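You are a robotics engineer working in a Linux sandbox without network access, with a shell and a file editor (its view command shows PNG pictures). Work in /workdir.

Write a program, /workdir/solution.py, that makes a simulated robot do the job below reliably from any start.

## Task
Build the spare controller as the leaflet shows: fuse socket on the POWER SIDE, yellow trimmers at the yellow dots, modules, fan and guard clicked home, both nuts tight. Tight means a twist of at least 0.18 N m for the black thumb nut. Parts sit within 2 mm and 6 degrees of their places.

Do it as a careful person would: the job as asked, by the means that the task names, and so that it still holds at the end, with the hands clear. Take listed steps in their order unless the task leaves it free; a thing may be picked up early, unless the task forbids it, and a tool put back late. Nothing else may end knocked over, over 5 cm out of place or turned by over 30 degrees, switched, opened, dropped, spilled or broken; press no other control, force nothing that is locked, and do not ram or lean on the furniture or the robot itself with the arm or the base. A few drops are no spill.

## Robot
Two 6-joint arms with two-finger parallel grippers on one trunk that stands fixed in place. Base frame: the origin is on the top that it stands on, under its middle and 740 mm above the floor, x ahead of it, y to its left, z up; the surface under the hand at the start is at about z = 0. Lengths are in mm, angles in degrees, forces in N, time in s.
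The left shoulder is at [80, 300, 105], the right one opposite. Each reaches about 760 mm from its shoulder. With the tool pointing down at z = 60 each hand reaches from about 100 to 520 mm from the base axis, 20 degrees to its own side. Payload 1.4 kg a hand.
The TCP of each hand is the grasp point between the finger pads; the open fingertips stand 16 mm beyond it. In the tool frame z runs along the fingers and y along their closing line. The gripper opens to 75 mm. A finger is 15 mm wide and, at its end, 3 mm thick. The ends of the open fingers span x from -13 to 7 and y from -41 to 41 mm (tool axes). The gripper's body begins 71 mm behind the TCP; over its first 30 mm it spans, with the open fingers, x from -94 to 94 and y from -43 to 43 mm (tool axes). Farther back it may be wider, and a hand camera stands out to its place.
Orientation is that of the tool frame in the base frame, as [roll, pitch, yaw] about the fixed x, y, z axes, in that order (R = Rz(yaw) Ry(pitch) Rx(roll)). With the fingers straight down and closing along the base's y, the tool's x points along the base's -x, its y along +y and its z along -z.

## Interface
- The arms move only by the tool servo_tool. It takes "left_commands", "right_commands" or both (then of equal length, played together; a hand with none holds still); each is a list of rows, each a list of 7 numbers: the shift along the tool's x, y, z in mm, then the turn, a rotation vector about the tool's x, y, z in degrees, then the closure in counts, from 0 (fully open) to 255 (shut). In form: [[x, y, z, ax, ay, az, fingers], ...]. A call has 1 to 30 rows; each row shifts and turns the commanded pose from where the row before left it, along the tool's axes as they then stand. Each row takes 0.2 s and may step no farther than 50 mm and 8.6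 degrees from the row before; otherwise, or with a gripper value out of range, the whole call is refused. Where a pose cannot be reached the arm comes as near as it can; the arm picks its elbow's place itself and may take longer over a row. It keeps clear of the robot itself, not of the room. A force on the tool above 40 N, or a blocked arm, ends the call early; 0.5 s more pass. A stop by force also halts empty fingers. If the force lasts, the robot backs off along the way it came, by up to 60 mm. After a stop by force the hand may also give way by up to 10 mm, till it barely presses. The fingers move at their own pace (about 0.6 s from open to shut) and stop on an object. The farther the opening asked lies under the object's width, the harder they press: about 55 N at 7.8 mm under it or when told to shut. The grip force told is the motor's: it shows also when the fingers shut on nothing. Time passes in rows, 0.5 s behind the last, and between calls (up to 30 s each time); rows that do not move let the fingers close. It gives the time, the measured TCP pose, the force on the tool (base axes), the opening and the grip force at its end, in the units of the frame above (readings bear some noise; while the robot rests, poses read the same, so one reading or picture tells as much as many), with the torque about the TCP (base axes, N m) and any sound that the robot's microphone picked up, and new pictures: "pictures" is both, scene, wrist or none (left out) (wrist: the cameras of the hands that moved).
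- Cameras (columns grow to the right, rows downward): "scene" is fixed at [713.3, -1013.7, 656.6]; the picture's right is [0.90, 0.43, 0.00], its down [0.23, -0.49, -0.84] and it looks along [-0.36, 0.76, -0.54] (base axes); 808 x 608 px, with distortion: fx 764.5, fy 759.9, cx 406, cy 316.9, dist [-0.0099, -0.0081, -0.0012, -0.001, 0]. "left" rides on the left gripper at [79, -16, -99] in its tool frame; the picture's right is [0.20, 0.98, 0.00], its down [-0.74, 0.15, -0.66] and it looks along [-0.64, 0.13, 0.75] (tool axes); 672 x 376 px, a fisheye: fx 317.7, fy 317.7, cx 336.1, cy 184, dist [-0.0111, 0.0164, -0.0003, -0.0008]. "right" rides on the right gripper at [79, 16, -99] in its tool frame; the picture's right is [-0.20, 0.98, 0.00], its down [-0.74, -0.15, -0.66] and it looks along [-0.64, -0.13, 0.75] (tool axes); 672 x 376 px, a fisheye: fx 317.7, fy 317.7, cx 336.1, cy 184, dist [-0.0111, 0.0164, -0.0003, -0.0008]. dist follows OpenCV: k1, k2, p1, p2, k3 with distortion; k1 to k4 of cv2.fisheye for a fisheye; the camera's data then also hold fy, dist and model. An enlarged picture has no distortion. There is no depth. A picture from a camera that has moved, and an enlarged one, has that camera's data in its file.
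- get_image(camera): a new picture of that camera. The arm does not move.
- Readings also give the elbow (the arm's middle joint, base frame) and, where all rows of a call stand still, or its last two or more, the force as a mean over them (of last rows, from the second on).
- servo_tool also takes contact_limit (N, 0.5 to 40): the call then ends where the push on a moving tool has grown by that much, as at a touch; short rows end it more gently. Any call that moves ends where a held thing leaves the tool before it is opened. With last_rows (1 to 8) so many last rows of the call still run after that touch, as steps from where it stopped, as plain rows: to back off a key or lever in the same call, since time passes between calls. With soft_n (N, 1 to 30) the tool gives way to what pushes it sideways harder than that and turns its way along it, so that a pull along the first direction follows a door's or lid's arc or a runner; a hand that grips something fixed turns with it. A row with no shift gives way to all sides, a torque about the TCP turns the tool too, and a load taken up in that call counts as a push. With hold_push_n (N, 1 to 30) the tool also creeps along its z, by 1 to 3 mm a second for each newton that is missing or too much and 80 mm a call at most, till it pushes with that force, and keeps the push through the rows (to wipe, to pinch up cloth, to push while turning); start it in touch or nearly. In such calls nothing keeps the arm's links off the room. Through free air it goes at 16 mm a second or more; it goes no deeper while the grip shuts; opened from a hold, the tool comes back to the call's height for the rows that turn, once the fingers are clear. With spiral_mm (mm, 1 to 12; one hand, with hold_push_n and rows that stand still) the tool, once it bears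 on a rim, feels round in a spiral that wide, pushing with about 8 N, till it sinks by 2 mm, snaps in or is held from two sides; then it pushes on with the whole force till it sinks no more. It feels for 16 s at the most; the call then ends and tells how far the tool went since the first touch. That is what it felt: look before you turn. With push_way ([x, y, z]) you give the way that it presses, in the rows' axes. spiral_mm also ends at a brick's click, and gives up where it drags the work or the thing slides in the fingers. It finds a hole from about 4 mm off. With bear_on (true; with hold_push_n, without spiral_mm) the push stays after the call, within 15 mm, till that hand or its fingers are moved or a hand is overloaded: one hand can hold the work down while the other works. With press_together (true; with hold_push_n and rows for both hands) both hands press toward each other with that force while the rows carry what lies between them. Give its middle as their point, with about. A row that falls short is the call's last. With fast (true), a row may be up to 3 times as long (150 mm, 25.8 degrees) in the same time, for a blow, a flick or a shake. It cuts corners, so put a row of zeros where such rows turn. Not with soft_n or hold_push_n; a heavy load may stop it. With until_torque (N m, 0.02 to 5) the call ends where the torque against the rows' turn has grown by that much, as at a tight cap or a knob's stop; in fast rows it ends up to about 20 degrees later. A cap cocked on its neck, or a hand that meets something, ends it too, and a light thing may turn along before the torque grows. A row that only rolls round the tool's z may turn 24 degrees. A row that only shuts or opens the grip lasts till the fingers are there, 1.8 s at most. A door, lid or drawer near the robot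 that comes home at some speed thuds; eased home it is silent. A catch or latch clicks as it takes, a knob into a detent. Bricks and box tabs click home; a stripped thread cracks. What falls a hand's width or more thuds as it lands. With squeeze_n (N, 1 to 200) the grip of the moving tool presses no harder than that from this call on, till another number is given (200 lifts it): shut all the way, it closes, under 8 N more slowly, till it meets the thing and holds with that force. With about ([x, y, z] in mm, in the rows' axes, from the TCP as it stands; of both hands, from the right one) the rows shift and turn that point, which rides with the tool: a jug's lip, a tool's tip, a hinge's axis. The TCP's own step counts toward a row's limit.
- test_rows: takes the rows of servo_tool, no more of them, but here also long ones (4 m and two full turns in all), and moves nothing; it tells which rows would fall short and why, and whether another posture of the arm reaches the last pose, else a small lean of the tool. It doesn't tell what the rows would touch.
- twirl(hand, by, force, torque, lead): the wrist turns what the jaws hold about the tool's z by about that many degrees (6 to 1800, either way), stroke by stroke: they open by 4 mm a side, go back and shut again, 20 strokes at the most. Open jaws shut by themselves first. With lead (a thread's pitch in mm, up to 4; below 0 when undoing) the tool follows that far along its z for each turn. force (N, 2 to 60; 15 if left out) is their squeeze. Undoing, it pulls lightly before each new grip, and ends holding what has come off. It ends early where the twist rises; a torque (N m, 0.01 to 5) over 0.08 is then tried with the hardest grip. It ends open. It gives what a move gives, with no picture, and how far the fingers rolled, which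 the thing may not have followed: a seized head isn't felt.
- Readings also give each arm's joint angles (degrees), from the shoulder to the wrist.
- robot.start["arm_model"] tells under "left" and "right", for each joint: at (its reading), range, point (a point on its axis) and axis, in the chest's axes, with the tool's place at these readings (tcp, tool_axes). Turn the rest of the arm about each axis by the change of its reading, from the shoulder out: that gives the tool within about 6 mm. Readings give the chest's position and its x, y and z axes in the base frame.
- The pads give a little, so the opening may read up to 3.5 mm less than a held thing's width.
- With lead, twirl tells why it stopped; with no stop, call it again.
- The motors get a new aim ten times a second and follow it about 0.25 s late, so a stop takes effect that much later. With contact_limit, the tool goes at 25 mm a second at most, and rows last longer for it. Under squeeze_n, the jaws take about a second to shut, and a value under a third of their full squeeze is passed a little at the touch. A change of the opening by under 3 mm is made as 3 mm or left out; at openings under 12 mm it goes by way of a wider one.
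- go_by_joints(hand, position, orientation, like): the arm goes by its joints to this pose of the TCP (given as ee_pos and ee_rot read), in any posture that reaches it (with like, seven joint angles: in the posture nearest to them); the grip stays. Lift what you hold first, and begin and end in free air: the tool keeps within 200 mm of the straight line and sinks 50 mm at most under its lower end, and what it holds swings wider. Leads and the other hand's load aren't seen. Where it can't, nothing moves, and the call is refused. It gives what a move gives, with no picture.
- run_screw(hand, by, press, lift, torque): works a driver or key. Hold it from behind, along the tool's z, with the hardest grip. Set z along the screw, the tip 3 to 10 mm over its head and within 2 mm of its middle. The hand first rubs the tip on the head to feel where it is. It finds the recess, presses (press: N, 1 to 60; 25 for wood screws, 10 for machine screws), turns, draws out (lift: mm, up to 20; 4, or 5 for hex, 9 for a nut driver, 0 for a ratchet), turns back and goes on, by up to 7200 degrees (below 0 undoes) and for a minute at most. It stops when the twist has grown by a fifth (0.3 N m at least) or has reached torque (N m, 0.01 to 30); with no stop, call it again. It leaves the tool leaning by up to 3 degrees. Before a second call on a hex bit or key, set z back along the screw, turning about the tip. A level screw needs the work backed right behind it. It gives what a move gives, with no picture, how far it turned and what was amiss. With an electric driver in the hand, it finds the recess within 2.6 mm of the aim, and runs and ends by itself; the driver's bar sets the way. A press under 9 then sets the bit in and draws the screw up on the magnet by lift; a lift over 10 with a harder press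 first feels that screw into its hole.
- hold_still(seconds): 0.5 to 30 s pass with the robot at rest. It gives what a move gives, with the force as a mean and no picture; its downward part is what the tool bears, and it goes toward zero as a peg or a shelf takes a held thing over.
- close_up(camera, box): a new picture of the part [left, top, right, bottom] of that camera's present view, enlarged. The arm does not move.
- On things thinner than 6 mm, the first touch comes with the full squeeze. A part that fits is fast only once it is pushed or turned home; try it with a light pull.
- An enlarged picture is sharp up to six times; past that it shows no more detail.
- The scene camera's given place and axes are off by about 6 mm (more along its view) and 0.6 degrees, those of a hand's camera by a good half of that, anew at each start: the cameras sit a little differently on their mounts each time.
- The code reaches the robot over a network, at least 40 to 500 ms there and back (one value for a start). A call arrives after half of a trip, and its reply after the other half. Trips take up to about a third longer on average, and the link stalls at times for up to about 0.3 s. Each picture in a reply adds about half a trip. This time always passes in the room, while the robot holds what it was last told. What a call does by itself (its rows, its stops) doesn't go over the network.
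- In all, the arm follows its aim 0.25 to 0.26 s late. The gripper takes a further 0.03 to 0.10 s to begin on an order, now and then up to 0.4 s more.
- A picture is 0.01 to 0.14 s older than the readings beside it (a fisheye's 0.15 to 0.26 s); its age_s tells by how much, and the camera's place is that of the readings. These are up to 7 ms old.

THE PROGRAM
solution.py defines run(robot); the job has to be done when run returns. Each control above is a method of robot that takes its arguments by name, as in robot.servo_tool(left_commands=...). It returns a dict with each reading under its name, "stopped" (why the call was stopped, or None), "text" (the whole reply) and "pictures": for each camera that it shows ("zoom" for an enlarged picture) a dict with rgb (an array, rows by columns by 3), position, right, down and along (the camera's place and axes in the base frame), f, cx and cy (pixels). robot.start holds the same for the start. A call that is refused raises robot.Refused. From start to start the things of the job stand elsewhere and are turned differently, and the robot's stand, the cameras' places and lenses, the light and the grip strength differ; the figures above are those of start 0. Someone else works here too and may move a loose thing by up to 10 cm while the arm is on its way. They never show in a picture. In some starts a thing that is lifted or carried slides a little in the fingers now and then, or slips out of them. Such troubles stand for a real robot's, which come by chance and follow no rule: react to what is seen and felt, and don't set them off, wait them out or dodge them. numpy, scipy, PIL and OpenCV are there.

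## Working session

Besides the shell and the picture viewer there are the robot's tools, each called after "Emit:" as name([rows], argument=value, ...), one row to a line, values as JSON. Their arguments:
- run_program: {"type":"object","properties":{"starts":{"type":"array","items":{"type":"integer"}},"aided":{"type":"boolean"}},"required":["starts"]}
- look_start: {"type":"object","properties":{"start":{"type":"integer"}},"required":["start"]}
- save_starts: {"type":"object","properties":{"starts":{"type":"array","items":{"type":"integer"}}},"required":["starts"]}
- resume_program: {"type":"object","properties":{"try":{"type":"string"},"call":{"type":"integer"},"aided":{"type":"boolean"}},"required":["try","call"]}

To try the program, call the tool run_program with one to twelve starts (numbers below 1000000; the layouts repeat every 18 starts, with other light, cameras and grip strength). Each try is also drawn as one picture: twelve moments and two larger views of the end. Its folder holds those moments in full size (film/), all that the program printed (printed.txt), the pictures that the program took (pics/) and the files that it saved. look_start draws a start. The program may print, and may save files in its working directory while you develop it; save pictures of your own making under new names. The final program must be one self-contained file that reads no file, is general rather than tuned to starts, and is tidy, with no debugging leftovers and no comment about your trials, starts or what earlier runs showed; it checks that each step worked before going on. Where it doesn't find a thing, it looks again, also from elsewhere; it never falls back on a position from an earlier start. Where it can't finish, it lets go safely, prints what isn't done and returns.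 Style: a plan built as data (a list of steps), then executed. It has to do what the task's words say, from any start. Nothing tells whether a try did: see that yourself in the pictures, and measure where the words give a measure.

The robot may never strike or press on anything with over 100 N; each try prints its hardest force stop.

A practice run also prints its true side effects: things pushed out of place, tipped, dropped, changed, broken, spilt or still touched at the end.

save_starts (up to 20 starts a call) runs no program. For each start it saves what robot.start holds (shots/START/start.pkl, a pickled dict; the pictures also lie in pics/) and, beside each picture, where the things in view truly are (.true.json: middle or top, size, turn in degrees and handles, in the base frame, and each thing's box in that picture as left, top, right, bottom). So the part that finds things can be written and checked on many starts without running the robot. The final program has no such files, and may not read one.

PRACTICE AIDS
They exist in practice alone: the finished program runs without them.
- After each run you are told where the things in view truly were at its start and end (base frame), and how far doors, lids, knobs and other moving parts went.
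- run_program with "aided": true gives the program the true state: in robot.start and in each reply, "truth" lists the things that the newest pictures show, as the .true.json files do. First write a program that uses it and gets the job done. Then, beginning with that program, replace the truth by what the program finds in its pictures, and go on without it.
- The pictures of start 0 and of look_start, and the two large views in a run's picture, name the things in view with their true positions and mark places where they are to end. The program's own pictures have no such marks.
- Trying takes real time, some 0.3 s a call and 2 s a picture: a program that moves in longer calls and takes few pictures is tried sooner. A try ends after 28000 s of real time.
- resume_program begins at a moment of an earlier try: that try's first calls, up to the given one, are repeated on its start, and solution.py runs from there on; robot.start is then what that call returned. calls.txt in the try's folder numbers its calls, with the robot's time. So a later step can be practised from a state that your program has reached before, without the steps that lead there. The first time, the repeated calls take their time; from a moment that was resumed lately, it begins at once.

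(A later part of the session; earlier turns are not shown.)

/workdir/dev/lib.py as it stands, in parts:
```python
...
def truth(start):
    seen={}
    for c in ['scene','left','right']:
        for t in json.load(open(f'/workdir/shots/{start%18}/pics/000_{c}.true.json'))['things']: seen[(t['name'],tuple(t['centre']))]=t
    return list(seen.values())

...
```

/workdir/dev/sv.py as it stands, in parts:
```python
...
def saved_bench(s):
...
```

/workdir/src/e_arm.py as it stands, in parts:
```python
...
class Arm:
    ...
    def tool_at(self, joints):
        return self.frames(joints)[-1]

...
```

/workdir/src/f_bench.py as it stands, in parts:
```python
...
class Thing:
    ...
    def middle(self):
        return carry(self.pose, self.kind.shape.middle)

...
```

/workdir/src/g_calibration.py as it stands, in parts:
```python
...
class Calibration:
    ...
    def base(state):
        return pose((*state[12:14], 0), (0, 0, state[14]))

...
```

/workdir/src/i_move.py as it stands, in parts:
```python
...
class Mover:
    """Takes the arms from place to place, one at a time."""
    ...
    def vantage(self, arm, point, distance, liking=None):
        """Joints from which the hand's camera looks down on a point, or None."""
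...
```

```bash
cd /workdir; cat src/i_move.py src/j_look.py src/k_handle.py src/l_fit.py
```

```text
# ---------------------------------------------------------------- moving about

HOVER = 40


class Mover:
    """Takes the arms from place to place, one at a time."""

    def __init__(self, robot):
        self.robot, self.random = robot, np.random.default_rng(0)
        self.arms = [Arm(robot, name) for name in ("left", "right")]
        self.bench = Bench(self.arms)

    def go(self, arm, path, **options):
        if not arm.follow(path, **options):
            raise Trouble(f"the {arm.name} arm was stopped: {arm.reply['stopped'] or 'out of reach'}")

    def swing(self, arm, joints):
        """Goes to high joints by way of the folded posture, which clears everything on the bench."""
        turn = np.eye(6)[0]
        start = arm.rise(arm.joints, 60)[-1] - 15 * np.eye(6)[1] if arm.tool[2, 3] < 250 else arm.joints
        self.go(arm, [start, FOLDED + start * turn, FOLDED + joints * turn, joints])

    def park(self, arm, joints=None):
        joints = arm.parked if joints is None else joints
        if abs(arm.joints - joints).max() > 8:
            self.swing(arm, joints)

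    def headway(self, room, start, end):
        """The least height by which the hand and its load clear things between these joints."""
        arm = room.arm
        tools = arm.tool_at(np.linspace(start, end, 2 + int(abs(end - start).max() / 2)))
        opening = max(arm.opening, FULL_OPENING * (1 - arm.closure / 255))
        least = room.clearance(tools, *hand_skin(arm.side, round(opening))).min()
        return min(least, room.clearance(tools @ arm.hold, *crate(arm.held.kind, 0)).min()) if arm.held else least

    def travel(self, arm, joints):
        """Goes to these joints over everything, and as low as that allows."""
        self.park(self.arms[arm is self.arms[0]])
        heights = np.maximum(self.bench.heights(arm), 10)
        room = Room(arm, cv2.dilate(heights, np.ones((25, 25))))
        if arm.tool[2, 3] > 250 and abs(arm.joints[0] - joints[0]) > 60:
            self.swing(arm, FOLDED + joints * np.eye(6)[0])
        ups, downs = arm.rise(arm.joints, 240), arm.rise(joints, 240)
        for up, down in sorted(itertools.product((0, 2, 4, 7, 11, 16, 22, 30), repeat=2), key=sum):
            if max(up, down) <= 2 * min(up, down) + 11 and self.headway(room, ups[up], downs[down]) > 14:
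                return self.go(arm, ups[1:up + 1][::-3][::-1] + downs[down:0:-3] + [joints])
        self.swing(arm, downs[-1])
        self.go(arm, downs[::-3])

    def vantage(self, arm, point, distance, liking=None):
        """Joints from which the hand's camera looks down on a point, or None."""
        count = 3000
        first, tilt, last, extra = np.random.default_rng(0).uniform(size=(4, count))
        tools = turning(2, 360 * first) @ turning(1, 110 + 70 * tilt) @ turning(2, 360 * last)
        rays = tools[:, :3, :3] @ carry(placed(arm.mount, (0, 0, 0)), (0, -0.22, 0.975))
        distances = distance * (1 + 1.5 * extra ** 3)
        tools[:, :3, 3] = point - rays * distances[:, None] - tools[:, :3, :3] @ arm.mount[:3, 3]
        joints = arm.solve(tools)
        costs = 4 * (1 + rays[:, 2]) + 2 * distances / distance
        costs += norm(joints - arm.joints, axis=1) / 150 if liking is None else liking(joints)
        able = np.flatnonzero((arm.leeway(joints) > 6) & (rays[:, 2] < -0.55))
        room = Room(arm, cv2.dilate(self.bench.heights(arm), np.ones((15, 15))))
        for i in able[np.argsort(costs[able])]:
            eye = point - rays[i] * distances[i]
            sight = np.linspace(eye, point - 40 * rays[i], 60)
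            if self.headway(room, joints[i], joints[i]) > 20 and (on_map(room.heights, sight) < sight[:, 2] + 45).all():
                return joints[i]
        return None


# ---------------------------------------------------------------- looking

SPOTTING_ORDER = ("hood", "tray", "board", "rail", "fuse", "terminal block", "driver", "radio", "fan", "guard", "nut")


def lettering(view, base_pose):
    """How much more print the base's floor shows on its -y side than on its +y side."""
    def print_on(side):
        strip = np.stack(np.meshgrid(np.linspace(-36, 36, 144), side * np.linspace(19, 27, 16), [3]), -1)[:, :, 0]
        light = view.tones_at(view.project(carry(base_pose, strip)))[..., 0]
        return np.median(light.reshape(16, 9, 16).std((0, 2)))
    return print_on(-1) - print_on(1)


class Looker(Mover):
    """Keeps the knowledge of the bench up to date."""

    def __init__(self, robot):
        super().__init__(robot)
        self.calibration, self.scene_error = None, np.eye(4)

    def lacking(self):
        return [name for name in SPOTTING_ORDER if KINDS[name].pinches and self.bench.lacks(name)]

    def with_arms(self, view):
        for arm in self.arms:
            view.arms += arm.bodies(arm.joints)
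            if arm.held:
                arm.held.pose = arm.tool @ arm.hold
        return view

    def picture(self, arm, point, radius):
        return self.with_arms(arm.view(point, radius))

    def overview(self, turn=PARKED[0]):
        """The scene camera's view, with the arms turned out of its way."""
        for arm in self.arms:
            self.park(arm, np.r_[turn * arm.side, (PARKED if turn > 120 else FOLDED)[1:]])
        view = self.with_arms(scene_view(self.robot))
        view.camera = self.scene_error @ view.camera
        return view

    def spot_all(self, view, close):
        for name in SPOTTING_ORDER:
            self.bench.spot(view, name, close)
        self.bench.chart(view)

    def get_bearings(self):
        """Finds the base, its POWER SIDE, the leaflet and all parts, and makes the cameras agree."""
        for turn in (PARKED[0], 100, 60):
            view = self.overview(turn)
            self.bench.spot(view, "hood")
            self.bench.spot(view, "base")
            if self.bench.all("base"):
                break
        else:
            raise Trouble("the base is not to be seen")
        base = self.bench.one("base")
        self.bench.veil(view, base)
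        seen = view.refine(BASE, base.pose, (10, 3), 3).pose
        point = view.on_level(view.project(carry(seen, 10 * UP)), 10)[0]
        base.pose = pose(point * (1, 1, 0), (0, 0, heading(seen[:3, 0])))
        self.bench.spot_leaflet(view)
        self.calibration = Calibration(self.arms, base.pose)
        side = self.calibrate(min(self.arms, key=lambda arm: norm(arm.foot - base.middle)))
        if abs(side) < 0.1:
            raise Trouble("the words POWER SIDE are not to be read")
        base.pose, base.error = base.pose @ spin(z=180 * (side < 0)), 1.5
        turn = aligning(point - view.eye, carry(base.pose, 10 * UP) - view.eye)
        self.scene_error = pose(view.eye) @ turn @ pose(-view.eye)
        view.camera, self.bench.things = self.scene_error @ view.camera, [base]
        self.bench.spot_leaflet(view)
        self.spot_all(view, close=False)
        self.search()

    def calibrate(self, arm):
        """Looks at the base from several sides; tells on which of its sides the floor is lettered."""
        base, sides = self.bench.one("base"), []
        for roll, pitch in ((0, 170), (70, 150), (-70, 150), (0, 125), (40, 170), (-40, 135), (0, 150)):
            def liking(joints):
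                return (abs(joints[:, 5] - roll) + abs(joints[:, 1:4].sum(1) - pitch)) / 30
            joints = self.vantage(arm, base.middle * (1, 1, 0), 280, liking)
            if joints is None:
                continue
            arm.open_to(30, now=False)
            self.travel(arm, joints)
            if not sides and not arm.find_mount():
                continue
            view = self.picture(arm, base.middle, 135 if sides else 190)
            self.bench.veil(view, base)
            guesses = [base.pose @ spin(z=yaw) for yaw in ((0,) if sides else range(-8, 9, 2))]
            fit = view.locate(base.kind, guesses, 25 if sides else 70, (20, 6), apart=1)
            DEV("calibrate", view, [(BASE, fit)], offset(fit.pose, base.pose))
            if fit.score > GOOD_FIT:
                sides.append(lettering(view, fit.pose))
                base.pose = nearest(base.kind, self.calibration.add(arm, fit), base.pose)
                DEV("trim", None, [], np.r_[arm.trim, sum(sides)])
            if len(sides) == 4:
                break
        arm.calibrated = len(sides) > 1
        if not arm.calibrated:
            raise Trouble(f"the {arm.name} hand's camera does not find the base")
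        return sum(sides)

    def survey(self, point, radius):
        """Looks down on a place with a hand's camera, and finds all loose things there anew."""
        for arm in sorted(self.arms, key=lambda arm: (not arm.calibrated, norm(arm.foot - point))):
            if self.vantage(arm, point, 1.2 * radius + 110) is not None:
                break
        else:
            return
        if not arm.calibrated:
            self.calibrate(arm)
        arm.open_to(FULL_OPENING, now=False)
        self.travel(arm, self.vantage(arm, point, 1.2 * radius + 110))
        view = self.picture(arm, point, radius)
        for thing in self.bench.loose():
            self.bench.veil(view, *self.bench.loose())
            if view.outline(thing.kind.shape, thing.pose, 100)[-1] > 0.8:
                self.bench.things.remove(thing)
        self.spot_all(view, close=True)
        DEV("survey", view, [(t.kind.shape, Fit(t.pose)) for t in self.bench.loose()], point)

    def search(self):
        """Looks for the lacking parts with the hands' cameras, first where the least is known."""
        base = self.bench.one("base")
        doubt = cv2.blur(np.float32(~self.bench.bare & (self.bench.heights(self.arms[0]) < 30)), (151, 151))
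        grid = carry(base.pose, [(x, y, 0) for x in range(-480, 481, 160) for y in range(-320, 321, 160)])
        grid = [point for point in grid if on_map(doubt, point) > 0]
        grid.sort(key=lambda point: norm(point - base.middle) / 1000 - min(on_map(doubt, point), 0.2))
        for point in grid:
            if not self.lacking():
                return
            self.survey(point * (1, 1, 0), 135)
        if self.lacking():
            raise Trouble(f"nowhere to be found: {', '.join(self.lacking())}")

    def inspect(self, thing):
        """Takes a close look at a loose thing; gives it as found anew, or None if it is not there."""
        point = thing.middle
        self.survey(point, thing.kind.shape.radius + 65)
        found = [each for each in self.bench.loose()
                 if each.kind is thing.kind and norm(each.middle - point) < 40 and each.error < 2]
        return min(found, key=lambda each: norm(each.middle - point), default=None)

    def sight(self, arm, thing, reach, spread):
        """The pose of a thing as this hand's camera sees it from where it is."""
        view = self.picture(arm, thing.middle, 1.1 * thing.kind.shape.radius + reach)
        self.bench.veil(view, thing)
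        fit = max(view.locate(thing.kind, [thing.pose], reach, spread),
                  view.refine(thing.kind.shape, thing.pose, spread, 2.5), key=lambda each: each.score)
        DEV("sight " + thing.kind.name, view, [(thing.kind.shape, fit)], offset(thing.pose, fit.pose))
        if fit.score < GOOD_FIT:
            raise Trouble(f"the {thing.kind.name} is not where it was")
        return fit.pose


# ---------------------------------------------------------------- handling

class Handler(Looker):
    """Picks parts up and sets them down."""

    def lift(self, arm, height):
        self.go(arm, arm.rise(arm.joints, height)[1:], stride=10)

    def pick(self, thing, route):
        arm, width = route.room.arm, route.grip.width
        if not arm.calibrated:
            self.calibrate(arm)
        arm.open_to(width + 2 * route.gap + 6, now=False)
        self.travel(arm, arm.rise(arm.solve(thing.pose @ route.approach), HOVER)[-1])
        seen = self.sight(arm, thing, 20, (10, 10, 6, 2, 2, 4))
        joints = arm.solve(seen @ route.approach)
        if arm.leeway(joints) < 0:
            self.bench.put(thing, seen)
            raise Trouble(f"the {thing.kind.name} is out of reach")
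        arm.open_to(width + 2 * route.gap, now=False)
        path = arm.rise(joints, HOVER)
        self.go(arm, path[:1:-1], stride=12)
        arm.settle(path[2], 0.8)
        self.go(arm, path[1::-1], stride=5)
        DEV("at grip", data=np.r_[offset(arm.tool, arm.tool_at(joints)), tilt_of(arm.tool), arm.tool[2, 0]])
        arm.settle(joints, 1.0, 1)
        arm.open_to(0)
        DEV("shut", data=np.r_[arm.opening, width, offset(arm.tool, arm.tool_at(joints))])
        if not -4.5 < arm.opening - width < 2:
            raise Trouble(f"the fingers missed the {thing.kind.name}")
        arm.held, arm.hold = thing, inv(route.grip.pose)
        self.lift(arm, HOVER)
        self.sense_hold(arm, 4)

    def sense_hold(self, arm, reach, view=None):
        """Measures how the part sits between the fingers."""
        thing, guess = arm.held, arm.tool @ arm.hold
        shape = thing.kind.shape
        view = view or self.picture(arm, carry(guess, shape.middle), shape.radius + 8)
        view.blockers = view.arms
        fit = view.refine(shape, guess, (3, 1, 3, 3, 8, 3), reach, axes=arm.tool)
        DEV("hold " + thing.kind.name, view, [(shape, fit)], np.r_[offset(arm.hold @ pose(shape.middle), inv(arm.tool) @ fit.pose @ pose(shape.middle)), arm.opening])
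        if fit.score < GOOD_FIT:
            raise Trouble(f"the {thing.kind.name} has slipped")
        arm.hold = inv(arm.tool) @ fit.pose

    def touch_down(self, arm, tool):
        """Lowers the hand to a pose, and on till it lags behind."""
        for depth in range(1, 20, 3):
            target = moved(tool, -depth * UP)
            self.go(arm, [arm.solve(target)], stride=4)
            if arm.tool[2, 3] - target[2, 3] > 1.8:
                break
        DEV("touch", data=np.r_[depth, offset(tool, arm.tool), arm.read("ft_force")])

    def let_go(self, arm, gap=GAP):
        thing, width = arm.held, arm.opening
        arm.relax()
        thing.pose, arm.held = arm.tool @ arm.hold, None
        arm.open_to(max(width + 2 * gap + 1, 13))
        self.lift(arm, HOVER)

    def set_down(self, arm, frame):
        thing, tool = arm.held, frame @ inv(arm.hold)
        DEV("set down", data=frame[:3, 3])
        self.travel(arm, arm.rise(arm.solve(tool), 16)[-1])
        self.touch_down(arm, tool)
        self.let_go(arm)
        self.bench.put(thing, thing.pose)
        thing.error = 4.0


# ---------------------------------------------------------------- fitting

@dataclass
class Step:
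    """One part to be fitted."""
    part: str
    host: str           # what it goes on
    seat: tuple         # its place in the host's frame
    mouth: float        # how far above its place it first meets what guides it
    headroom: float     # how far above its place it clears everything
    push: float         # the force that takes it home
    tilt: float = 6     # how far the hand may lean


PLAN = [
    Step("board", "base", (0, 0, POST_TOP), 42, 70, 8, tilt=25),
    *[Step("driver", "board", (*socket, BOARD_TOP), 6.6, 30, 25) for socket in DRIVER_SOCKETS],
    Step("radio", "board", (*RADIO_SOCKET, BOARD_TOP), 6.6, 30, 25),
    Step("terminal block", "board", (*TERMINAL_SOCKET, BOARD_TOP), 6.6, 30, 25),
    Step("fuse", "board", (*FUSE_SOCKET, BOARD_TOP), 6.6, 30, 25),
    Step("hood", "base", (0, 0, RIM), STUD_TOP - RIM - HOOD_TOP + 3, 62, 8, tilt=25),
    Step("fan", "hood", (0, 0, HOOD_TOP), 9.7, 22, 25, tilt=10),
    Step("guard", "hood", (0, 0, HOOD_TOP + 19.2), 3, 18, 25, tilt=10),
    *[Step("nut", "hood", (x, 0, HOOD_TOP), STUD_TOP - RIM - HOOD_TOP, 30, 5, tilt=1) for x in both(STUD_X)],
]


class Fitter(Handler):

    def goal(self, step):
        seat = self.bench.one(step.host).pose @ pose(step.seat)
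        return Goal([seat @ turn for turn in KINDS[step.part].turns], step.headroom, step.tilt)

    def fetch(self, step, thing, direct=True):
        """Takes a thing one stage on. Gives the arm and the seat if it is now held fit for that."""
        goal = self.goal(step)
        route = Route(self.bench, thing, goal, self.random, direct)
        if route.cost == np.inf:
            raise Trouble(f"the {thing.kind.name} cannot be taken hold of")
        arm = route.room.arm
        DEV("route " + thing.kind.name + " " + arm.name, data=np.r_[route.cost, route.gap, route.grip.width, tilt_of(thing.pose @ route.approach), thing.middle])
        self.pick(thing, route)
        costs = goal.costs(route.room, [Grip(inv(arm.hold), route.grip.width)], give=1.5)[:, 0]
        if direct and costs.min() < np.inf:
            return arm, goal.poses[costs.argmin()]
        self.set_down(arm, route.stopover(arm.hold))
        return None, None

    def line_up(self, arm, step, seat):
        """Brings the held part to just over its mouth; gives its seat as seen from there."""
        host = self.bench.one(step.host)
        inner = inv(host.pose) @ seat
        self.travel(arm, self.over(arm, seat, step.headroom))
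        for start in (step.headroom, step.mouth + 4):
            self.sense_hold(arm, 2)
            seat = self.sight(arm, host, 6, (2, 0.7)) @ inner
            DEV("line up", data=offset(seat, arm.tool @ arm.hold))
            self.lower(arm, seat, start, step.mouth + 4)
        return seat

    def over(self, arm, seat, height, aside=(0, 0)):
        """The joints that hold the part at a height over its seat."""
        return arm.solve(seat @ pose((*aside, height)) @ inv(arm.hold))

    def height(self, arm, seat):
        return (inv(seat) @ arm.tool @ arm.hold)[2, 3]

    def lower(self, arm, seat, start, end):
        heights = np.linspace(start, end, 1 + int(np.ceil((start - end) / 4)))
        self.go(arm, [self.over(arm, seat, height) for height in heights], stride=6)

    def enter(self, arm, seat, mouth, depth=5):
        """Lowers the part into a mouth, circling while it bears on the rim; False if it stays out."""
        arm.settle(self.over(arm, seat, mouth + 2), 0.7)
        DEV("before", data=offset(np.eye(4), inv(seat) @ arm.tool @ arm.hold))
        self.lower(arm, seat, mouth, mouth - depth)
        for radius in (1.0, 2.0, 3.0, None):
            DEV("enter", data=np.r_[offset(np.eye(4), inv(seat) @ arm.tool @ arm.hold), arm.read("ft_force")])
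            if self.height(arm, seat) < mouth - depth / 2:
                return True
            if radius:
                angles = np.linspace(0, 2 * np.pi, 13)
                circle = radius * np.c_[np.cos(angles), np.sin(angles)]
                self.go(arm, [self.over(arm, seat, mouth - depth, aside) for aside in (*circle, (0, 0))])
        return False

    def push(self, arm, seat, force):
        way = -seat[:3, 2] @ arm.tool[:3, :3]
        arm.send([np.zeros(6)] * 10, hold_push_n=force, push_way=way.tolist())
        DEV("pushed", data=np.r_[offset(np.eye(4), inv(seat) @ arm.tool @ arm.hold), force, arm.read("ft_force")])
```

```bash
cd /workdir; cat dev/lib.py; cat dev/sv.py; cat tmp/p1.py; ls runs | tail -30; cat runs/018_start11/log.txt; tail -5 runs/018_start11/calls.txt
```

```text
"""loads the source pieces into one namespace"""
import glob,os,re
def source(upto='z'):
    return ''.join(open(f).read() for f in sorted(glob.glob('/workdir/src/*.py')) if os.path.basename(f)[0]<=upto)
COUNT=[0]; LAST=[0]; LOG=[]
def DEV(tag,view=None,fits=(),data=None,quiet=False):
    if quiet is None: LAST[0]=data; return
    if tag=='set down': data=np.r_[data,LAST[0]]
    txt=tag+' '+' '.join(f'{f.edges:.2f}x{f.paints:.2f}/{f.shown:.2f}' for s,f in fits if f.spread is not None or len(fits)==1)
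    n=COUNT[0]
    if view is not None and not quiet and os.path.basename(os.getcwd())!='workdir':
        os.makedirs('v',exist_ok=True)
        cv2.imwrite(f'v/{n:04d}_{tag.replace(" ","_")}.jpg',draw(view,[(s,f.pose,c) for (s,f),c in zip(fits,[(0,255,255),(0,0,255)]+[(0,255,255)]*20)],1,f'{n} '+txt),[1,88])
        pickle.dump(dict(n=n,tag=tag,lens=view.lens,camera=view.camera,grey=view.grey,fits=[(NAMEOF.get(id(s)),f.pose) for s,f in fits],blockers=[(NAMEOF.get(id(s),s.solids),p) for s,p in view.blockers if s is not BACKDROP and s is not STAND and s not in ARM_LINKS],jpg=cv2.imencode('.jpg',np.uint8(view.rgb.clip(0,255)),[1,96])[1]),open(f'v/{n:04d}.pkl','wb'))
    line=f'{n} {txt} '+('' if data is None else data if isinstance(data,str) else np.array2string(np.asarray(data,float),precision=1 if np.abs(data).max()>20 else 2,separator=' '))
    if os.path.basename(os.getcwd())!='workdir': open('log.txt','a').write(line+'\n')
    elif not quiet: print(line)
exec(compile(source(os.environ.get('UPTO','z')),'solution_src','exec'))
import pickle,sys,time,json
np.set_printoptions(precision=2,suppress=True,linewidth=200)
def draw(v,items,sc=1.0,txt=''):
    im=cv2.resize(np.uint8(v.rgb[...,::-1].clip(0,255)),None,fx=sc,fy=sc,interpolation=cv2.INTER_AREA if sc<1 else cv2.INTER_CUBIC)
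    for shape,T,col in items:
        e,s,a,p,_=v.outline(shape,T,2500)
        if len(e)==0: continue
        px=(v.project(carry(T,shape.edge_points(e,s,carry(inv(T),v.eye))))+.5)*sc-.5
        for u,w in np.round(px).astype(int):
            if 0<=w<im.shape[0] and 0<=u<im.shape[1]: im[w,u]=col
    for k,t in enumerate(txt.split('\n')): cv2.putText(im,t,(3,13+14*k),0,.45,(255,255,255),1)
    return im
def mont(ims, cols, out='/workdir/tmp/a.png'):
    h=max(i.shape[0] for i in ims); w=max(i.shape[1] for i in ims)
    M=np.zeros(((len(ims)+cols-1)//cols*h,cols*w,3),np.uint8)
    for k,i in enumerate(ims):
        r,c=divmod(k,cols); M[r*h:r*h+i.shape[0],c*w:c*w+i.shape[1]]=i
    cv2.imwrite(out,M)
def readT(r,h):
    T=pose(r[h+'_ee_pos']); T[:3,:3]=Rotation.from_euler('xyz',r[h+'_ee_rot'],degrees=True).as_matrix(); return T
def whites(start):
    d=pickle.load(open(f'/workdir/shots/{start}/start.pkl','rb'))
    return {c:grey_tone(p['rgb']) for c,p in d['pictures'].items()}
def truth(start):
    seen={}
    for c in ['scene','left','right']:
        for t in json.load(open(f'/workdir/shots/{start%18}/pics/000_{c}.true.json'))['things']: seen[(t['name'],tuple(t['centre']))]=t
    return list(seen.values())

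NAMEOF={id(k.shape):n for n,k in KINDS.items()}
def load_view(run,n):
    d=pickle.load(open(f'{run}/v/{n:04d}.pkl','rb')); K=d['lens']
    v=View(dict(rgb=cv2.imdecode(d['jpg'],1),f=K[0,0],cx=K[0,2]+.5,cy=K[1,2]+.5),d['camera'],d['grey'])
    v.blockers=[(KINDS[s].shape if isinstance(s,str) else Shape(s),p) for s,p in d['blockers']]
    return v,d['fits']
class Counted:
    """counts the calls, and logs what was heard"""
    def __init__(s,robot): s.robot=robot; s.start=robot.start; s.Refused=robot.Refused
    def __getattr__(s,name):
        f=getattr(s.robot,name)
        def call(**k):
            r=f(**k); COUNT[0]+=1
            open('replies.txt','a').write(f'--- {COUNT[0]} {name} { {a:(b if not a.endswith("commands") else len(b)) for a,b in k.items()} }\n{r["text"]}\n')
            if name not in('close_up','get_image'):
                x=[l for l in r['text'].split('\n') if not re.match(r'(time_s|(left|right)_[a-z_ ]+:|chest|(left|right) joints allow)',l) and l.strip()]
                if x or r['stopped']: DEV('   >',data=name+' '+' | '.join(x)[:330]+(f" STOPPED {r['stopped']}"[:150] if r['stopped'] else ''))
            return r
        return call
def checkpoint(job,tag):
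    r=job.robot; job.robot=None
    for a in job.arms: a.robot=None; a.reply={k:v for k,v in a.reply.items() if k!='pictures'}
    b=job.bench; seen,bare=b.seen,b.bare; b.seen,b.bare=np.packbits(seen),np.packbits(bare)
    class P(pickle.Pickler):
        def persistent_id(s,o): return o.name if isinstance(o,Kind) else None
    os.makedirs('c',exist_ok=True); P(open(f'c/{COUNT[0]}.pkl','wb')).dump(job)
    b.seen,b.bare=seen,bare; job.robot=r
    for a in job.arms: a.robot=r
    DEV('CHECKPOINT '+tag)
def restore(run,n,robot=None):
    class U(pickle.Unpickler):
        def persistent_load(s,p): return KINDS[p]
    job=U(open(f'/workdir/runs/{run}/c/{n}.pkl','rb')).load(); b=job.bench; COUNT[0]=n
    b.seen,b.bare=[np.unpackbits(x).reshape(MAP_SIZE[::-1])>0 for x in(b.seen,b.bare)]; job.robot=robot
    for a in job.arms: a.robot=robot
    return job
from lib import *
def load_survey(s):
    f=glob.glob(f'/workdir/runs/01[01]_start{s}/survey.pkl')[0]
    return pickle.load(open(f,'rb'))
def mosaic(scene,tiles,zoom=2.5):
    cam=camera_pose(scene); size=(np.array(scene['rgb'].shape[1::-1])*zoom).astype(int)
    K=lambda p,z=1:np.array([[p['f']*z,0,p['cx']*z-.5],[0,p['f']*z,p['cy']*z-.5],[0,0,1]])
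    out=np.zeros((size[1],size[0],3),np.uint8)
    for t in tiles:
        H=K(scene,zoom)@cam[:3,:3].T@camera_pose(t)[:3,:3]@inv(K(t))
        small=cv2.warpPerspective(scene['rgb'],K(t,.1)@inv(K(scene)),(80,60),flags=cv2.INTER_LINEAR,borderMode=cv2.BORDER_REPLICATE)
        gain=np.median(small.sum(2)/(cv2.resize(t['rgb'],(80,60),interpolation=cv2.INTER_AREA).sum(2)+1.))
        cv2.warpPerspective(cv2.convertScaleAbs(t['rgb'],alpha=gain),H,tuple(size),out,cv2.INTER_LINEAR,cv2.BORDER_TRANSPARENT)
    return dict(rgb=out,f=scene['f']*zoom,cx=scene['cx']*zoom,cy=scene['cy']*zoom),cam
def view(s):
    d=load_survey(s); p,cam=mosaic(d['scene'],d['tiles'])
    g=grey_tone(d['scene']['rgb']); p['rgb']=evenly_lit(p['rgb'],g)
    return View(p,cam,g),d
NAMES={'circuit board':'board','blue hood':'hood','motor driver':'driver','red fuse':'fuse','terminal block':'terminal block','radio module':'radio','black fan':'fan','white fan guard':'guard','black thumb nut':'nut'}
def parts(s): return [dict(t,kind=NAMES[t['name']]) for t in truth(s) if t['name'] in NAMES]
def resting(kind,attitude,point,level=0.):
    s=kind.shape; T=placed(attitude,(0,0,0)); m=carry(T,s.middle)
    return moved(T,(point[0]-m[0],point[1]-m[1],level-carry(T,s.corners)[:,2].min()))
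def locate(v,kind,point,reach,level=0.,keep=6,step=15):
    g=[resting(kind,spin(z=y)@r,point,level) for i,r in enumerate(kind.rests) for y in np.arange(0,360/(kind.symmetry if i==0 else 1),step)]
    c=v.search(kind.shape,g,reach,keep)
    f=[v.refine(kind.shape,T,(8,8,2,2,2,15),2+kind.shape.radius/10,300) for sc,T in c]
    return max(f,key=lambda f:f.score),c[0][0]

class Stub: pass
def offline_bench(s):
    v,d=view(s); r=Stub(); r.start=d['start']; arms=[Arm(r,h) for h in('left','right')]
    for a in arms:
        T=a.tool_at(d['joints'][a.name]); a.reply=dict(a.reply); a.reply[a.name+'_ee_pos']=T[:3,3]; a.reply[a.name+'_ee_rot']=Rotation.from_matrix(T[:3,:3]).as_euler('xyz',degrees=True)
    return Bench(arms),v
def saved_bench(s):
    b,v=offline_bench(s); T,seen,bare=pickle.load(open(f'/workdir/tmp/bench{s}.pkl','rb'))
    b.things=[Thing(KINDS[n],P,1.5) for n,P in T]; b.seen,b.bare=[np.unpackbits(x).reshape(b.seen.shape)>0 for x in(seen,bare)]
    B=b.one('base')
    if carry(inv(B.pose),b.one('leaflet').middle)[1]<0: B.pose=B.pose@spin(z=180)
    for a in b.arms:
        T=a.tool_at(np.array([135*a.side,0,55,85,0,0.])); a.reply[a.name+'_ee_pos']=T[:3,3]; a.reply[a.name+'_ee_rot']=Rotation.from_matrix(T[:3,:3]).as_euler('xyz',degrees=True)
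    return b
import sys; sys.path.insert(0,'/workdir/dev')
from sv import *
rng=np.random.default_rng(0); z=POST_TOP+BOARD_TOP
STEPS=[('board',(0,0,POST_TOP),70,25)]+[('driver',(*p,z),25,6) for p in DRIVER_SOCKETS]+[('radio',(*RADIO_SOCKET,z),25,50),('terminal block',(*TERMINAL_SOCKET,z),25,50),('fuse',(*FUSE_SOCKET,z),25,50),('hood',(0,0,RIM),60,25),('fan',(0,0,RIM+HOOD_TOP),20,10),('guard',(0,0,RIM+HOOD_TOP+19.2),15,10),('nut',(68,0,66),10,1),('nut',(-68,0,66),10,1)]
for s in eval(sys.argv[1]):
    b=saved_bench(s); B=b.one('base').pose; out=[]; t0=time.time()
    for x in b.things:
        if x.kind.pinches and (abs(carry(inv(B),x.middle)[:2])<(83,53)).all():
            r=Route(b,x,Goal([]),rng); out.append(f'evict {r.cost:.1f}'); x.pose=r.stops[-1][0]
    for n,p,head,tilt in STEPS:
        L=[x for x in b.all(n) if not x.seated]
        if not L: out.append(n[:3]+' -'); continue
        x=L[0]; g=Goal([B@pose(p)@t for t in x.kind.turns],head,tilt); r=Route(b,x,g,rng)
        out.append(f'{n[:3]} {r.cost:.1f}'+(r.room.arm.name[0] if r.cost<99 else f'!!{min(norm(x.middle[:2]-a.foot[:2]) for a in b.arms):.0f},{r.worth.min():.1f}'))
        x.pose=g.poses[0]; x.seated=True; x.error=.5
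    print(s,f'{time.time()-t0:.0f}s',' '.join(out),flush=True)
008_start0
009_start0
009_start1
010_start100
010_start101
010_start102
010_start103
010_start104
010_start105
011_start106
011_start107
011_start108
011_start109
011_start110
011_start111
011_start112
011_start113
011_start114
011_start115
011_start116
011_start117
012_start11
013_start11
014_start0
014_start11
014_start4
015_start11
016_start11
017_start11
018_start11
38 hold board 0.91x0.75/0.84 [ 0.6  0.2  0.5 -0.1  0.   0.1 29.4]
39 sight base 0.83x0.93/0.54 [ 0.56  0.29 -0.56 -0.08 -0.38  0.32]
39 line up  [ 0.5 -1.7 72.6  0.   0.1 -0.8]
41 hold board 0.90x0.75/0.83 [-0.5  0.3 -0.5 -0.  -0.1 -0.1 29.4]
42 sight base 0.77x0.92/0.56 [ 0.05  0.26 -0.09 -0.06 -0.39  0.25]
42 line up  [-0.   0.4 43.5 -0.   0.   0.2]
48 before  [-0.8  0.5 43.9 -0.1  0.  -0.1]
49 enter  [ 0.4 -0.2 37.1  0.1 -0.2 -0.2 -0.3  0.7 -0.5]
49 RESULT (0, 0) True  
52 before  [-0.  -0.1 44.4 -0.  -0.  -0. ]
53 enter  [-0.2  0.1 41.2  0.1 -0.2  0.1  0.6 -0.9  3.6]
54 enter  [-0.3  0.8 41.2  0.1 -0.2  0.1  1.6 -1.5  3. ]
55 enter  [-0.4  0.9 41.   0.1 -0.5 -0.   1.8 -1.2  2.3]
56 enter  [-0.7  0.8 40.9  0.4 -0.3  0.3  1.1 -2.3  2. ]
56 RESULT (1.5, 0) False  
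60 before  [ 0.2  0.2 43.5  0.1 -0.1  0.1]
61 enter  [ 0.7  1.  37.8  0.2 -0.4 -0.   0.  -0.8  0.1]
61 RESULT (-1.5, 0) True  
66 before  [-0.8 -0.9 42.6 -0.2  0.3 -0. ]
67 enter  [-0.5 -0.1 41.1 -0.1 -0.1 -0.   1.  -1.3  7. ]
68 enter  [-0.4  0.3 41.6 -0.  -0.1 -0.   0.9 -2.4  3.7]
69 enter  [ 0.3 -0.2 40.7  0.3 -0.7 -0.   1.2 -1.1  1.6]
70 enter  [ 0.1  0.2 40.7 -0.3 -0.5  0.1  0.6 -1.1  1.3]
70 RESULT (0, 1.5) False  
73 before  [ 0.4  0.4 44.2 -0.1 -0.1  0.2]
74 enter  [-0.2  0.4 41.1  0.4 -0.   0.1  0.9 -0.4  3.9]
75 enter  [-1.3  1.5 41.8  0.6 -0.2  0.3  1.5 -1.3  2.9]
76 enter  [-0.6  1.2 33.6 -0.   0.2  0.1  2.4 -1.8 -0.9]
76 RESULT (0, -1.5) True  
81 before  [ 0.   1.1 43.7  0.2 -0.1  0.2]
82 enter  [ 0.7  0.1 37.9  0.1 -0.  -0.   0.   0.3  0.2]
82 RESULT (0, 0) True  
85 touch  [ 4.   -0.27 -0.87  0.28  0.05  0.12 -0.11  1.4  -1.7   6.8 ]
89 sight board 0.94x0.80/0.85 [-0.27 -0.71  1.3  -0.06 -0.09 -0.06]
89 board  [ 1.08 -0.21  1.85 -0.13 -0.02 -0.08]
89 CHECKPOINT board in  
91 spot driver 0.92x0.89/1.00 [ 457.  -221.1    7.9    1.7]
91 spot driver 0.93x0.87/1.00 [ 454.1 -288.2    7.9    2.5]
91 survey  [ 458.6 -222.2    8. ]
91 route driver right  [   3.6    4.    14.2   48.8  457.  -221.1    7.9]
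96 mount 0.88x0.98/0.16 [-1.64 -2.29  2.95 -0.14 -0.09  0.02]
97 calibrate 0.00x0.00/0.00 [0. 0. 0. 0. 0. 8.]
99 mount 0.81x0.97/0.15 [-0.45 -0.3   0.27 -0.01 -0.   -0.08]
100 calibrate 0.00x0.00/0.00 [0. 0. 0. 0. 0. 8.]
102 mount 0.82x0.93/0.14 [ 0.57  0.84 -2.12  0.08  0.01  0.04]
103 calibrate 0.00x0.00/0.00 [0. 0. 0. 0. 0. 8.]
105 mount 0.89x0.97/0.15 [-0.45 -0.23  1.37 -0.1  -0.17  0.  ]
106 calibrate 0.00x0.00/0.00 [0. 0. 0. 0. 0. 8.]
108 mount 0.82x0.98/0.15 [ 0.08 -0.04  0.47 -0.01  0.01  0.03]
109 calibrate 0.00x0.00/0.00 [0. 0. 0. 0. 0. 8.]
111 mount 0.82x0.95/0.15 [ 0.26  0.02 -0.96  0.05 -0.06 -0.02]
112 calibrate 0.00x0.00/0.00 [0. 0. 0. 0. 0. 8.]
114 mount 0.84x0.98/0.15 [ 0.04  0.   -0.04 -0.03 -0.08  0.09]
115 calibrate 0.00x0.00/0.00 [0. 0. 0. 0. 0. 8.]
111 206.5 s close_up
112 206.8 s close_up
113 208.7 s servo_tool
114 208.8 s close_up
115 209.0 s close_up
```

View /workdir/start0/pics/000_scene.png

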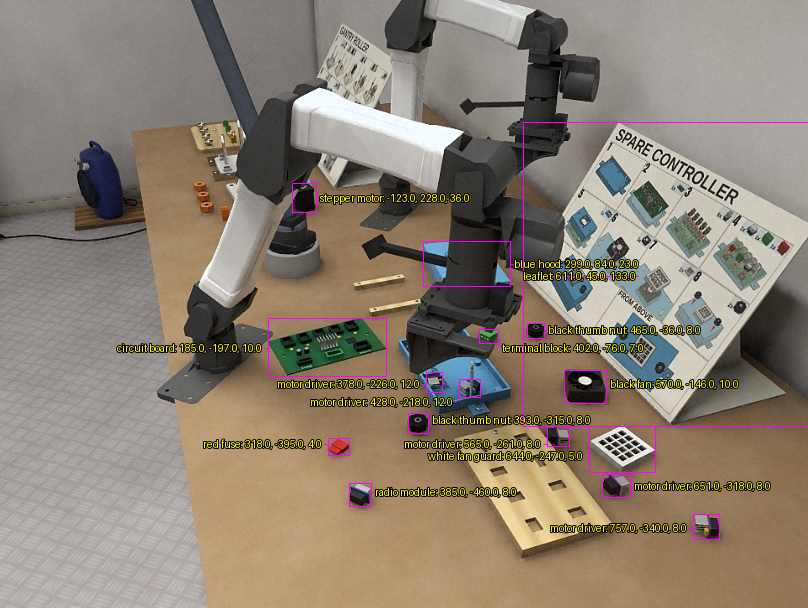

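```bash
cd /workdir; ls runs/018_start11 runs/018_start11/v runs/018_start11/c; cat runs/018_start11/printed.txt | tail -30; python3 - <<'E'
import sys; sys.path.insert(0,'/workdir/dev')
from lib import *
for t in truth(11): print(t)
E
```

```text
runs/018_start11:
c
calls.txt
film
film.png
log.txt
pics
printed.txt
replies.txt
solution.py
v

runs/018_start11/c:
89.pkl

runs/018_start11/v:
0038.pkl
0038_hold_board.jpg
0039.pkl
0039_sight_base.jpg
0041.pkl
0041_hold_board.jpg
0042.pkl
0042_sight_base.jpg
0089.pkl
0089_sight_board.jpg
0091.pkl
0091_survey.jpg
0096.pkl
0096_mount.jpg
0097.pkl
0097_calibrate.jpg
0099.pkl
0099_mount.jpg
0100.pkl
0100_calibrate.jpg
0102.pkl
0102_mount.jpg
0103.pkl
0103_calibrate.jpg
0105.pkl
0105_mount.jpg
0106.pkl
0106_calibrate.jpg
0108.pkl
0108_mount.jpg
0109.pkl
0109_calibrate.jpg
0111.pkl
0111_mount.jpg
0112.pkl
0112_calibrate.jpg
0114.pkl
0114_mount.jpg
0115.pkl
0115_calibrate.jpg
Traceback (most recent call last):
  File "solution.py", line 14, in run
    t=job.inspect(t); arm,seat=job.fetch(step,t)
                               ~~~~~~~~~^^^^^^^^
  File "solution_src", line 1670, in fetch
  File "solution_src", line 1568, in pick
  File "solution_src", line 1501, in calibrate
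lib.Trouble: the right hand's camera does not find the base
{'name': 'circuit board', 'centre': [138.0, 111.0, 10.0], 'size': [156.0, 96.0, 20.0], 'yaw': 88.0, 'tilt': 0, 'foot_top_z': [0.0, 20.0]}
{'name': 'blue hood', 'centre': [385.0, 349.0, 23.0], 'size': [166.0, 106.0, 45.0], 'yaw': -83.0, 'tilt': 0, 'foot_top_z': [0.0, 45.0]}
{'name': 'motor driver', 'centre': [463.0, -218.0, 8.0], 'size': [16.0, 22.0, 24.0], 'yaw': -82.0, 'tilt': 94, 'foot_top_z': [-1.0, 17.0], 'box': [428, 129, 461, 163]}
{'name': 'motor driver', 'centre': [234.0, -72.0, 8.0], 'size': [16.0, 22.0, 24.0], 'yaw': 163.0, 'tilt': 94, 'foot_top_z': [-1.0, 17.0], 'box': [589, -120, 615, -102]}
{'name': 'motor driver', 'centre': [149.0, -6.0, 8.0], 'size': [16.0, 22.0, 24.0], 'yaw': -174.0, 'tilt': 94, 'foot_top_z': [-1.0, 17.0]}
{'name': 'motor driver', 'centre': [460.0, -285.0, 8.0], 'size': [16.0, 22.0, 24.0], 'yaw': 175.0, 'tilt': 94, 'foot_top_z': [-1.0, 17.0], 'box': [350, 133, 378, 168]}
{'name': 'motor driver', 'centre': [103.0, -56.0, 8.0], 'size': [16.0, 22.0, 24.0], 'yaw': -154.0, 'tilt': 94, 'foot_top_z': [-1.0, 17.0]}
{'name': 'red fuse', 'centre': [361.0, -64.0, 4.0], 'size': [19.0, 7.0, 21.0], 'yaw': 137.0, 'tilt': 90, 'foot_top_z': [0.0, 7.0], 'box': [591, 6, 625, 49]}
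{'name': 'terminal block', 'centre': [475.0, -39.0, 7.0], 'size': [22.0, 13.0, 22.0], 'yaw': -132.0, 'tilt': 90, 'foot_top_z': [0.0, 13.0], 'box': [591, 123, 618, 156]}
{'name': 'radio module', 'centre': [155.0, -110.0, 8.0], 'size': [25.0, 16.0, 20.0], 'yaw': 161.0, 'tilt': 90, 'foot_top_z': [0.0, 16.0]}
{'name': 'black fan', 'centre': [436.0, -109.0, 10.0], 'size': [50.0, 50.0, 20.0], 'yaw': 170.0, 'tilt': 0, 'foot_top_z': [0.0, 20.0], 'box': [522, 71, 601, 145]}
{'name': 'white fan guard', 'centre': [382.0, -337.0, 5.0], 'size': [56.0, 56.0, 10.0], 'yaw': 111.0, 'tilt': 0, 'foot_top_z': [0.0, 10.0], 'box': [224, 15, 334, 120]}
{'name': 'black thumb nut', 'centre': [418.0, 102.0, 8.0], 'size': [27.0, 27.0, 15.0], 'yaw': -90.0, 'tilt': 0, 'foot_top_z': [0.0, 15.0], 'box': [682, 79, 695, 106]}
{'name': 'black thumb nut', 'centre': [451.0, 23.0, 8.0], 'size': [27.0, 27.0, 15.0], 'yaw': 155.0, 'tilt': 0, 'foot_top_z': [0.0, 15.0], 'box': [636, 103, 663, 136]}
{'name': 't-shaped letter', 'centre': [345.0, -455.0, 9.0], 'size': [32.0, 46.0, 18.0], 'yaw': 175.0, 'tilt': 0, 'foot_top_z': [0.0, 18.0], 'box': [97, 38, 165, 93]}
{'name': 'l-shaped letter', 'centre': [260.0, -455.0, 9.0], 'size': [32.0, 46.0, 18.0], 'yaw': 80.0, 'tilt': 0, 'foot_top_z': [0.0, 18.0], 'box': [55, -81, 152, 15]}
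```

```bash
cd /workdir; export OMP_NUM_THREADS=1; ls tmp/bench*.pkl | head -30 | tr '\n' ' '; cat > tmp/v1.py <<'E'
import sys; sys.path.insert(0,'/workdir/dev')
from sv import *
for s in range(100,118):
    b=saved_bench(s); m=Mover.__new__(Mover); m.arms=b.arms; m.bench=b; base=b.one('base'); out=[]
    for arm in b.arms:
        o=[]
        for roll,pitch in ((0, 170), (70, 150), (-70, 150), (0, 125)):
            def liking(j): return (abs(j[:,5]-roll)+abs(j[:,1:4].sum(1)-pitch))/30
            j=m.vantage(arm,base.middle*(1,1,0),280,liking)
            o.append('-' if j is None else f'{j[5]:.0f}/{j[1:4].sum():.0f}/{norm((arm.tool_at(j)@arm.mount)[:3,3]-base.middle):.0f}')
        out.append(f'{norm(arm.foot-base.middle):.0f}: '+' '.join(o))
    print(s,s%18,base.middle[:2].round(),' | '.join(out))
E
python3 tmp/v1.py
```

```text
tmp/bench100.pkl tmp/bench101.pkl tmp/bench103.pkl tmp/bench104.pkl tmp/bench105.pkl tmp/bench106.pkl tmp/bench107.pkl tmp/bench108.pkl tmp/bench109.pkl tmp/bench110.pkl tmp/bench111.pkl tmp/bench112.pkl tmp/bench113.pkl tmp/bench115.pkl tmp/bench116.pkl tmp/bench117.pkl 100 10 [290. 352.] 238: 2/177/253 73/172/254 -69/162/250 2/177/253 | 692: 20/148/308 63/150/302 -109/146/256 20/148/308
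101 11 [297.  62.] 338: -3/177/256 68/178/256 -81/157/259 -3/177/256 | 434: -2/176/256 72/154/265 -72/152/258 -2/176/256Traceback (most recent call last):
  File "/workdir/tmp/v1.py", line 4, in <module>
    b=saved_bench(s); m=Mover.__new__(Mover); m.arms=b.arms; m.bench=b; base=b.one('base'); out=[]
  File "/workdir/dev/sv.py", line 37, in saved_bench
    b,v=offline_bench(s); T,seen,bare=pickle.load(open(f'/workdir/tmp/bench{s}.pkl','rb'))
                                                  ~~~~^^^^^^^^^^^^^^^^^^^^^^^^^^^^^^^^^^^
FileNotFoundError: [Errno 2] No such file or directory: '/workdir/tmp/bench102.pkl'
```

```bash
cd /workdir; export OMP_NUM_THREADS=1; sed -i 's/for s in range(100,118):/for s in [s for s in range(100,118) if s not in (102,114)]:/' tmp/v1.py; python3 tmp/v1.py; cat tmp/t9.py
```

```text
100 10 [290. 352.] 238: 2/177/253 73/172/254 -69/162/250 2/177/253 | 692: 20/148/308 63/150/302 -109/146/256 20/148/308
101 11 [297.  62.] 338: -3/177/256 68/178/256 -81/157/259 -3/177/256 | 434: -2/176/256 72/154/265 -72/152/258 -2/176/256
103 13 [ 380. -192.] 588: -5/160/261 69/155/258 -81/159/250 -5/160/261 | 339: 1/175/254 77/158/253 -73/161/253 1/175/254
104 14 [ 392. -254.] 647: 3/155/295 68/155/258 -95/152/259 3/155/295 | 337: 2/177/253 69/150/255 -77/166/258 2/177/253
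105 15 [ 384. -248.] 638: -9/161/262 67/156/258 -95/152/259 2/155/295 | 330: 3/177/253 70/149/255 -74/167/258 3/177/253
106 16 [ 389. -174.] 578: -3/160/261 71/154/258 -78/160/250 -3/160/261 | 354: -1/173/259 69/168/260 -71/162/253 -1/173/259
107 17 [ 383. -173.] 574: -4/170/276 70/154/258 -79/160/250 -4/160/261 | 348: -0/173/259 70/168/260 -70/162/253 -0/173/259
108 0 [ 397. -178.] 586: -3/160/261 72/153/258 -78/160/250 -3/160/261 | 360: -2/173/259 68/168/260 -73/161/253 -2/173/259
109 1 [ 379. -186.] 582: -5/160/261 69/155/258 -80/159/250 -5/160/261 | 341: -2/173/259 67/168/260 -72/161/253 -2/173/259
110 2 [ 385. -181.] 581: -4/160/261 70/155/258 -79/160/250 -4/160/261 | 348: -2/173/259 68/168/260 -72/161/253 -2/173/259
111 3 [313. 456.] 299: -3/175/262 72/170/255 -70/171/248 -3/175/262 | 798: 52/142/407 73/128/262 -89/139/412 73/128/262
112 4 [293. 457.] 282: 0/175/262 74/169/255 -73/174/248 0/175/262 | 792: 88/131/281 88/131/281 -87/140/412 88/131/281
113 5 [302.  52.] 348: -4/177/256 68/178/256 -83/156/259 -4/177/256 | 428: -3/176/256 70/155/265 -74/151/258 -3/176/256
115 7 [ 386. -194.] 593: -5/160/261 70/155/258 -80/159/250 -5/160/261 | 344: 0/175/254 76/158/253 -75/160/253 0/175/254
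116 8 [ 394. -172.] 579: -2/160/261 72/154/258 -78/160/250 -2/160/261 | 359: -1/173/259 70/168/260 -72/161/253 -1/173/259
117 9 [ 381. -171.] 572: -3/171/276 70/155/258 -79/160/250 -4/160/261 | 348: 0/173/259 70/168/260 -69/162/253 0/173/259
import sys; sys.path.insert(0,'/workdir/dev')
import lib
from sv import *
L=[]
lib.DEV=lambda tag,v=None,fits=(),data=None,quiet=False: L.append((tag,fits[0][1]))
for s in eval(sys.argv[1]):
    t0=time.time(); b,v=offline_bench(s); L.clear()
    b.spot(v,'hood'); b.spot(v,'base')
    if b.lacks('base'): print(s,'no base'); continue
    B=b.one('base').pose; f=v.refine(BASE,B,(5,5),2); c=Calibration(b.arms,v.camera,B); c.add(v,f); v.camera=c.observer(c.state); b.things=[Thing(KINDS['base'],c.base(c.state))]
    b.spot_leaflet(v)
    for n in SPOTTING_ORDER: b.spot(v,n)
    b.chart(v); P=parts(s); out=[]
    off=np.median([min((np.array(t['centre'])-x.middle for x in b.all(t['kind'])),key=norm) for t in P if b.all(t['kind'])],0)
    for t in P:
        if not any(norm((np.array(t['centre'])-x.middle-off)[:2])<22 for x in b.all(t['kind'])): out.append('MISS '+t['kind']+('(hidden)' if v.hidden(v.project(np.array([t['centre']])-off),np.array([norm(v.eye-t['centre'])-40]))[0] else ''))
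    for x in b.things:
        if x.kind.pinches and not any(t['kind']==x.kind.name and norm((np.array(t['centre'])-x.middle-off)[:2])<22 for t in P): out.append('EXTRA '+x.kind.name)
    print(s,f'{time.time()-t0:.0f}s',out,'low:',[(n[5:9],round(float(f.score),2)) for n,f in L if f.score<.55],'lacks',[n for n in('tray','rail','leaflet') if b.lacks(n)],flush=True)
    pickle.dump(([(x.kind.name,x.pose) for x in b.things],np.packbits(b.seen),np.packbits(b.bare)),open(f'tmp/bench{s}.pkl','wb'))
```

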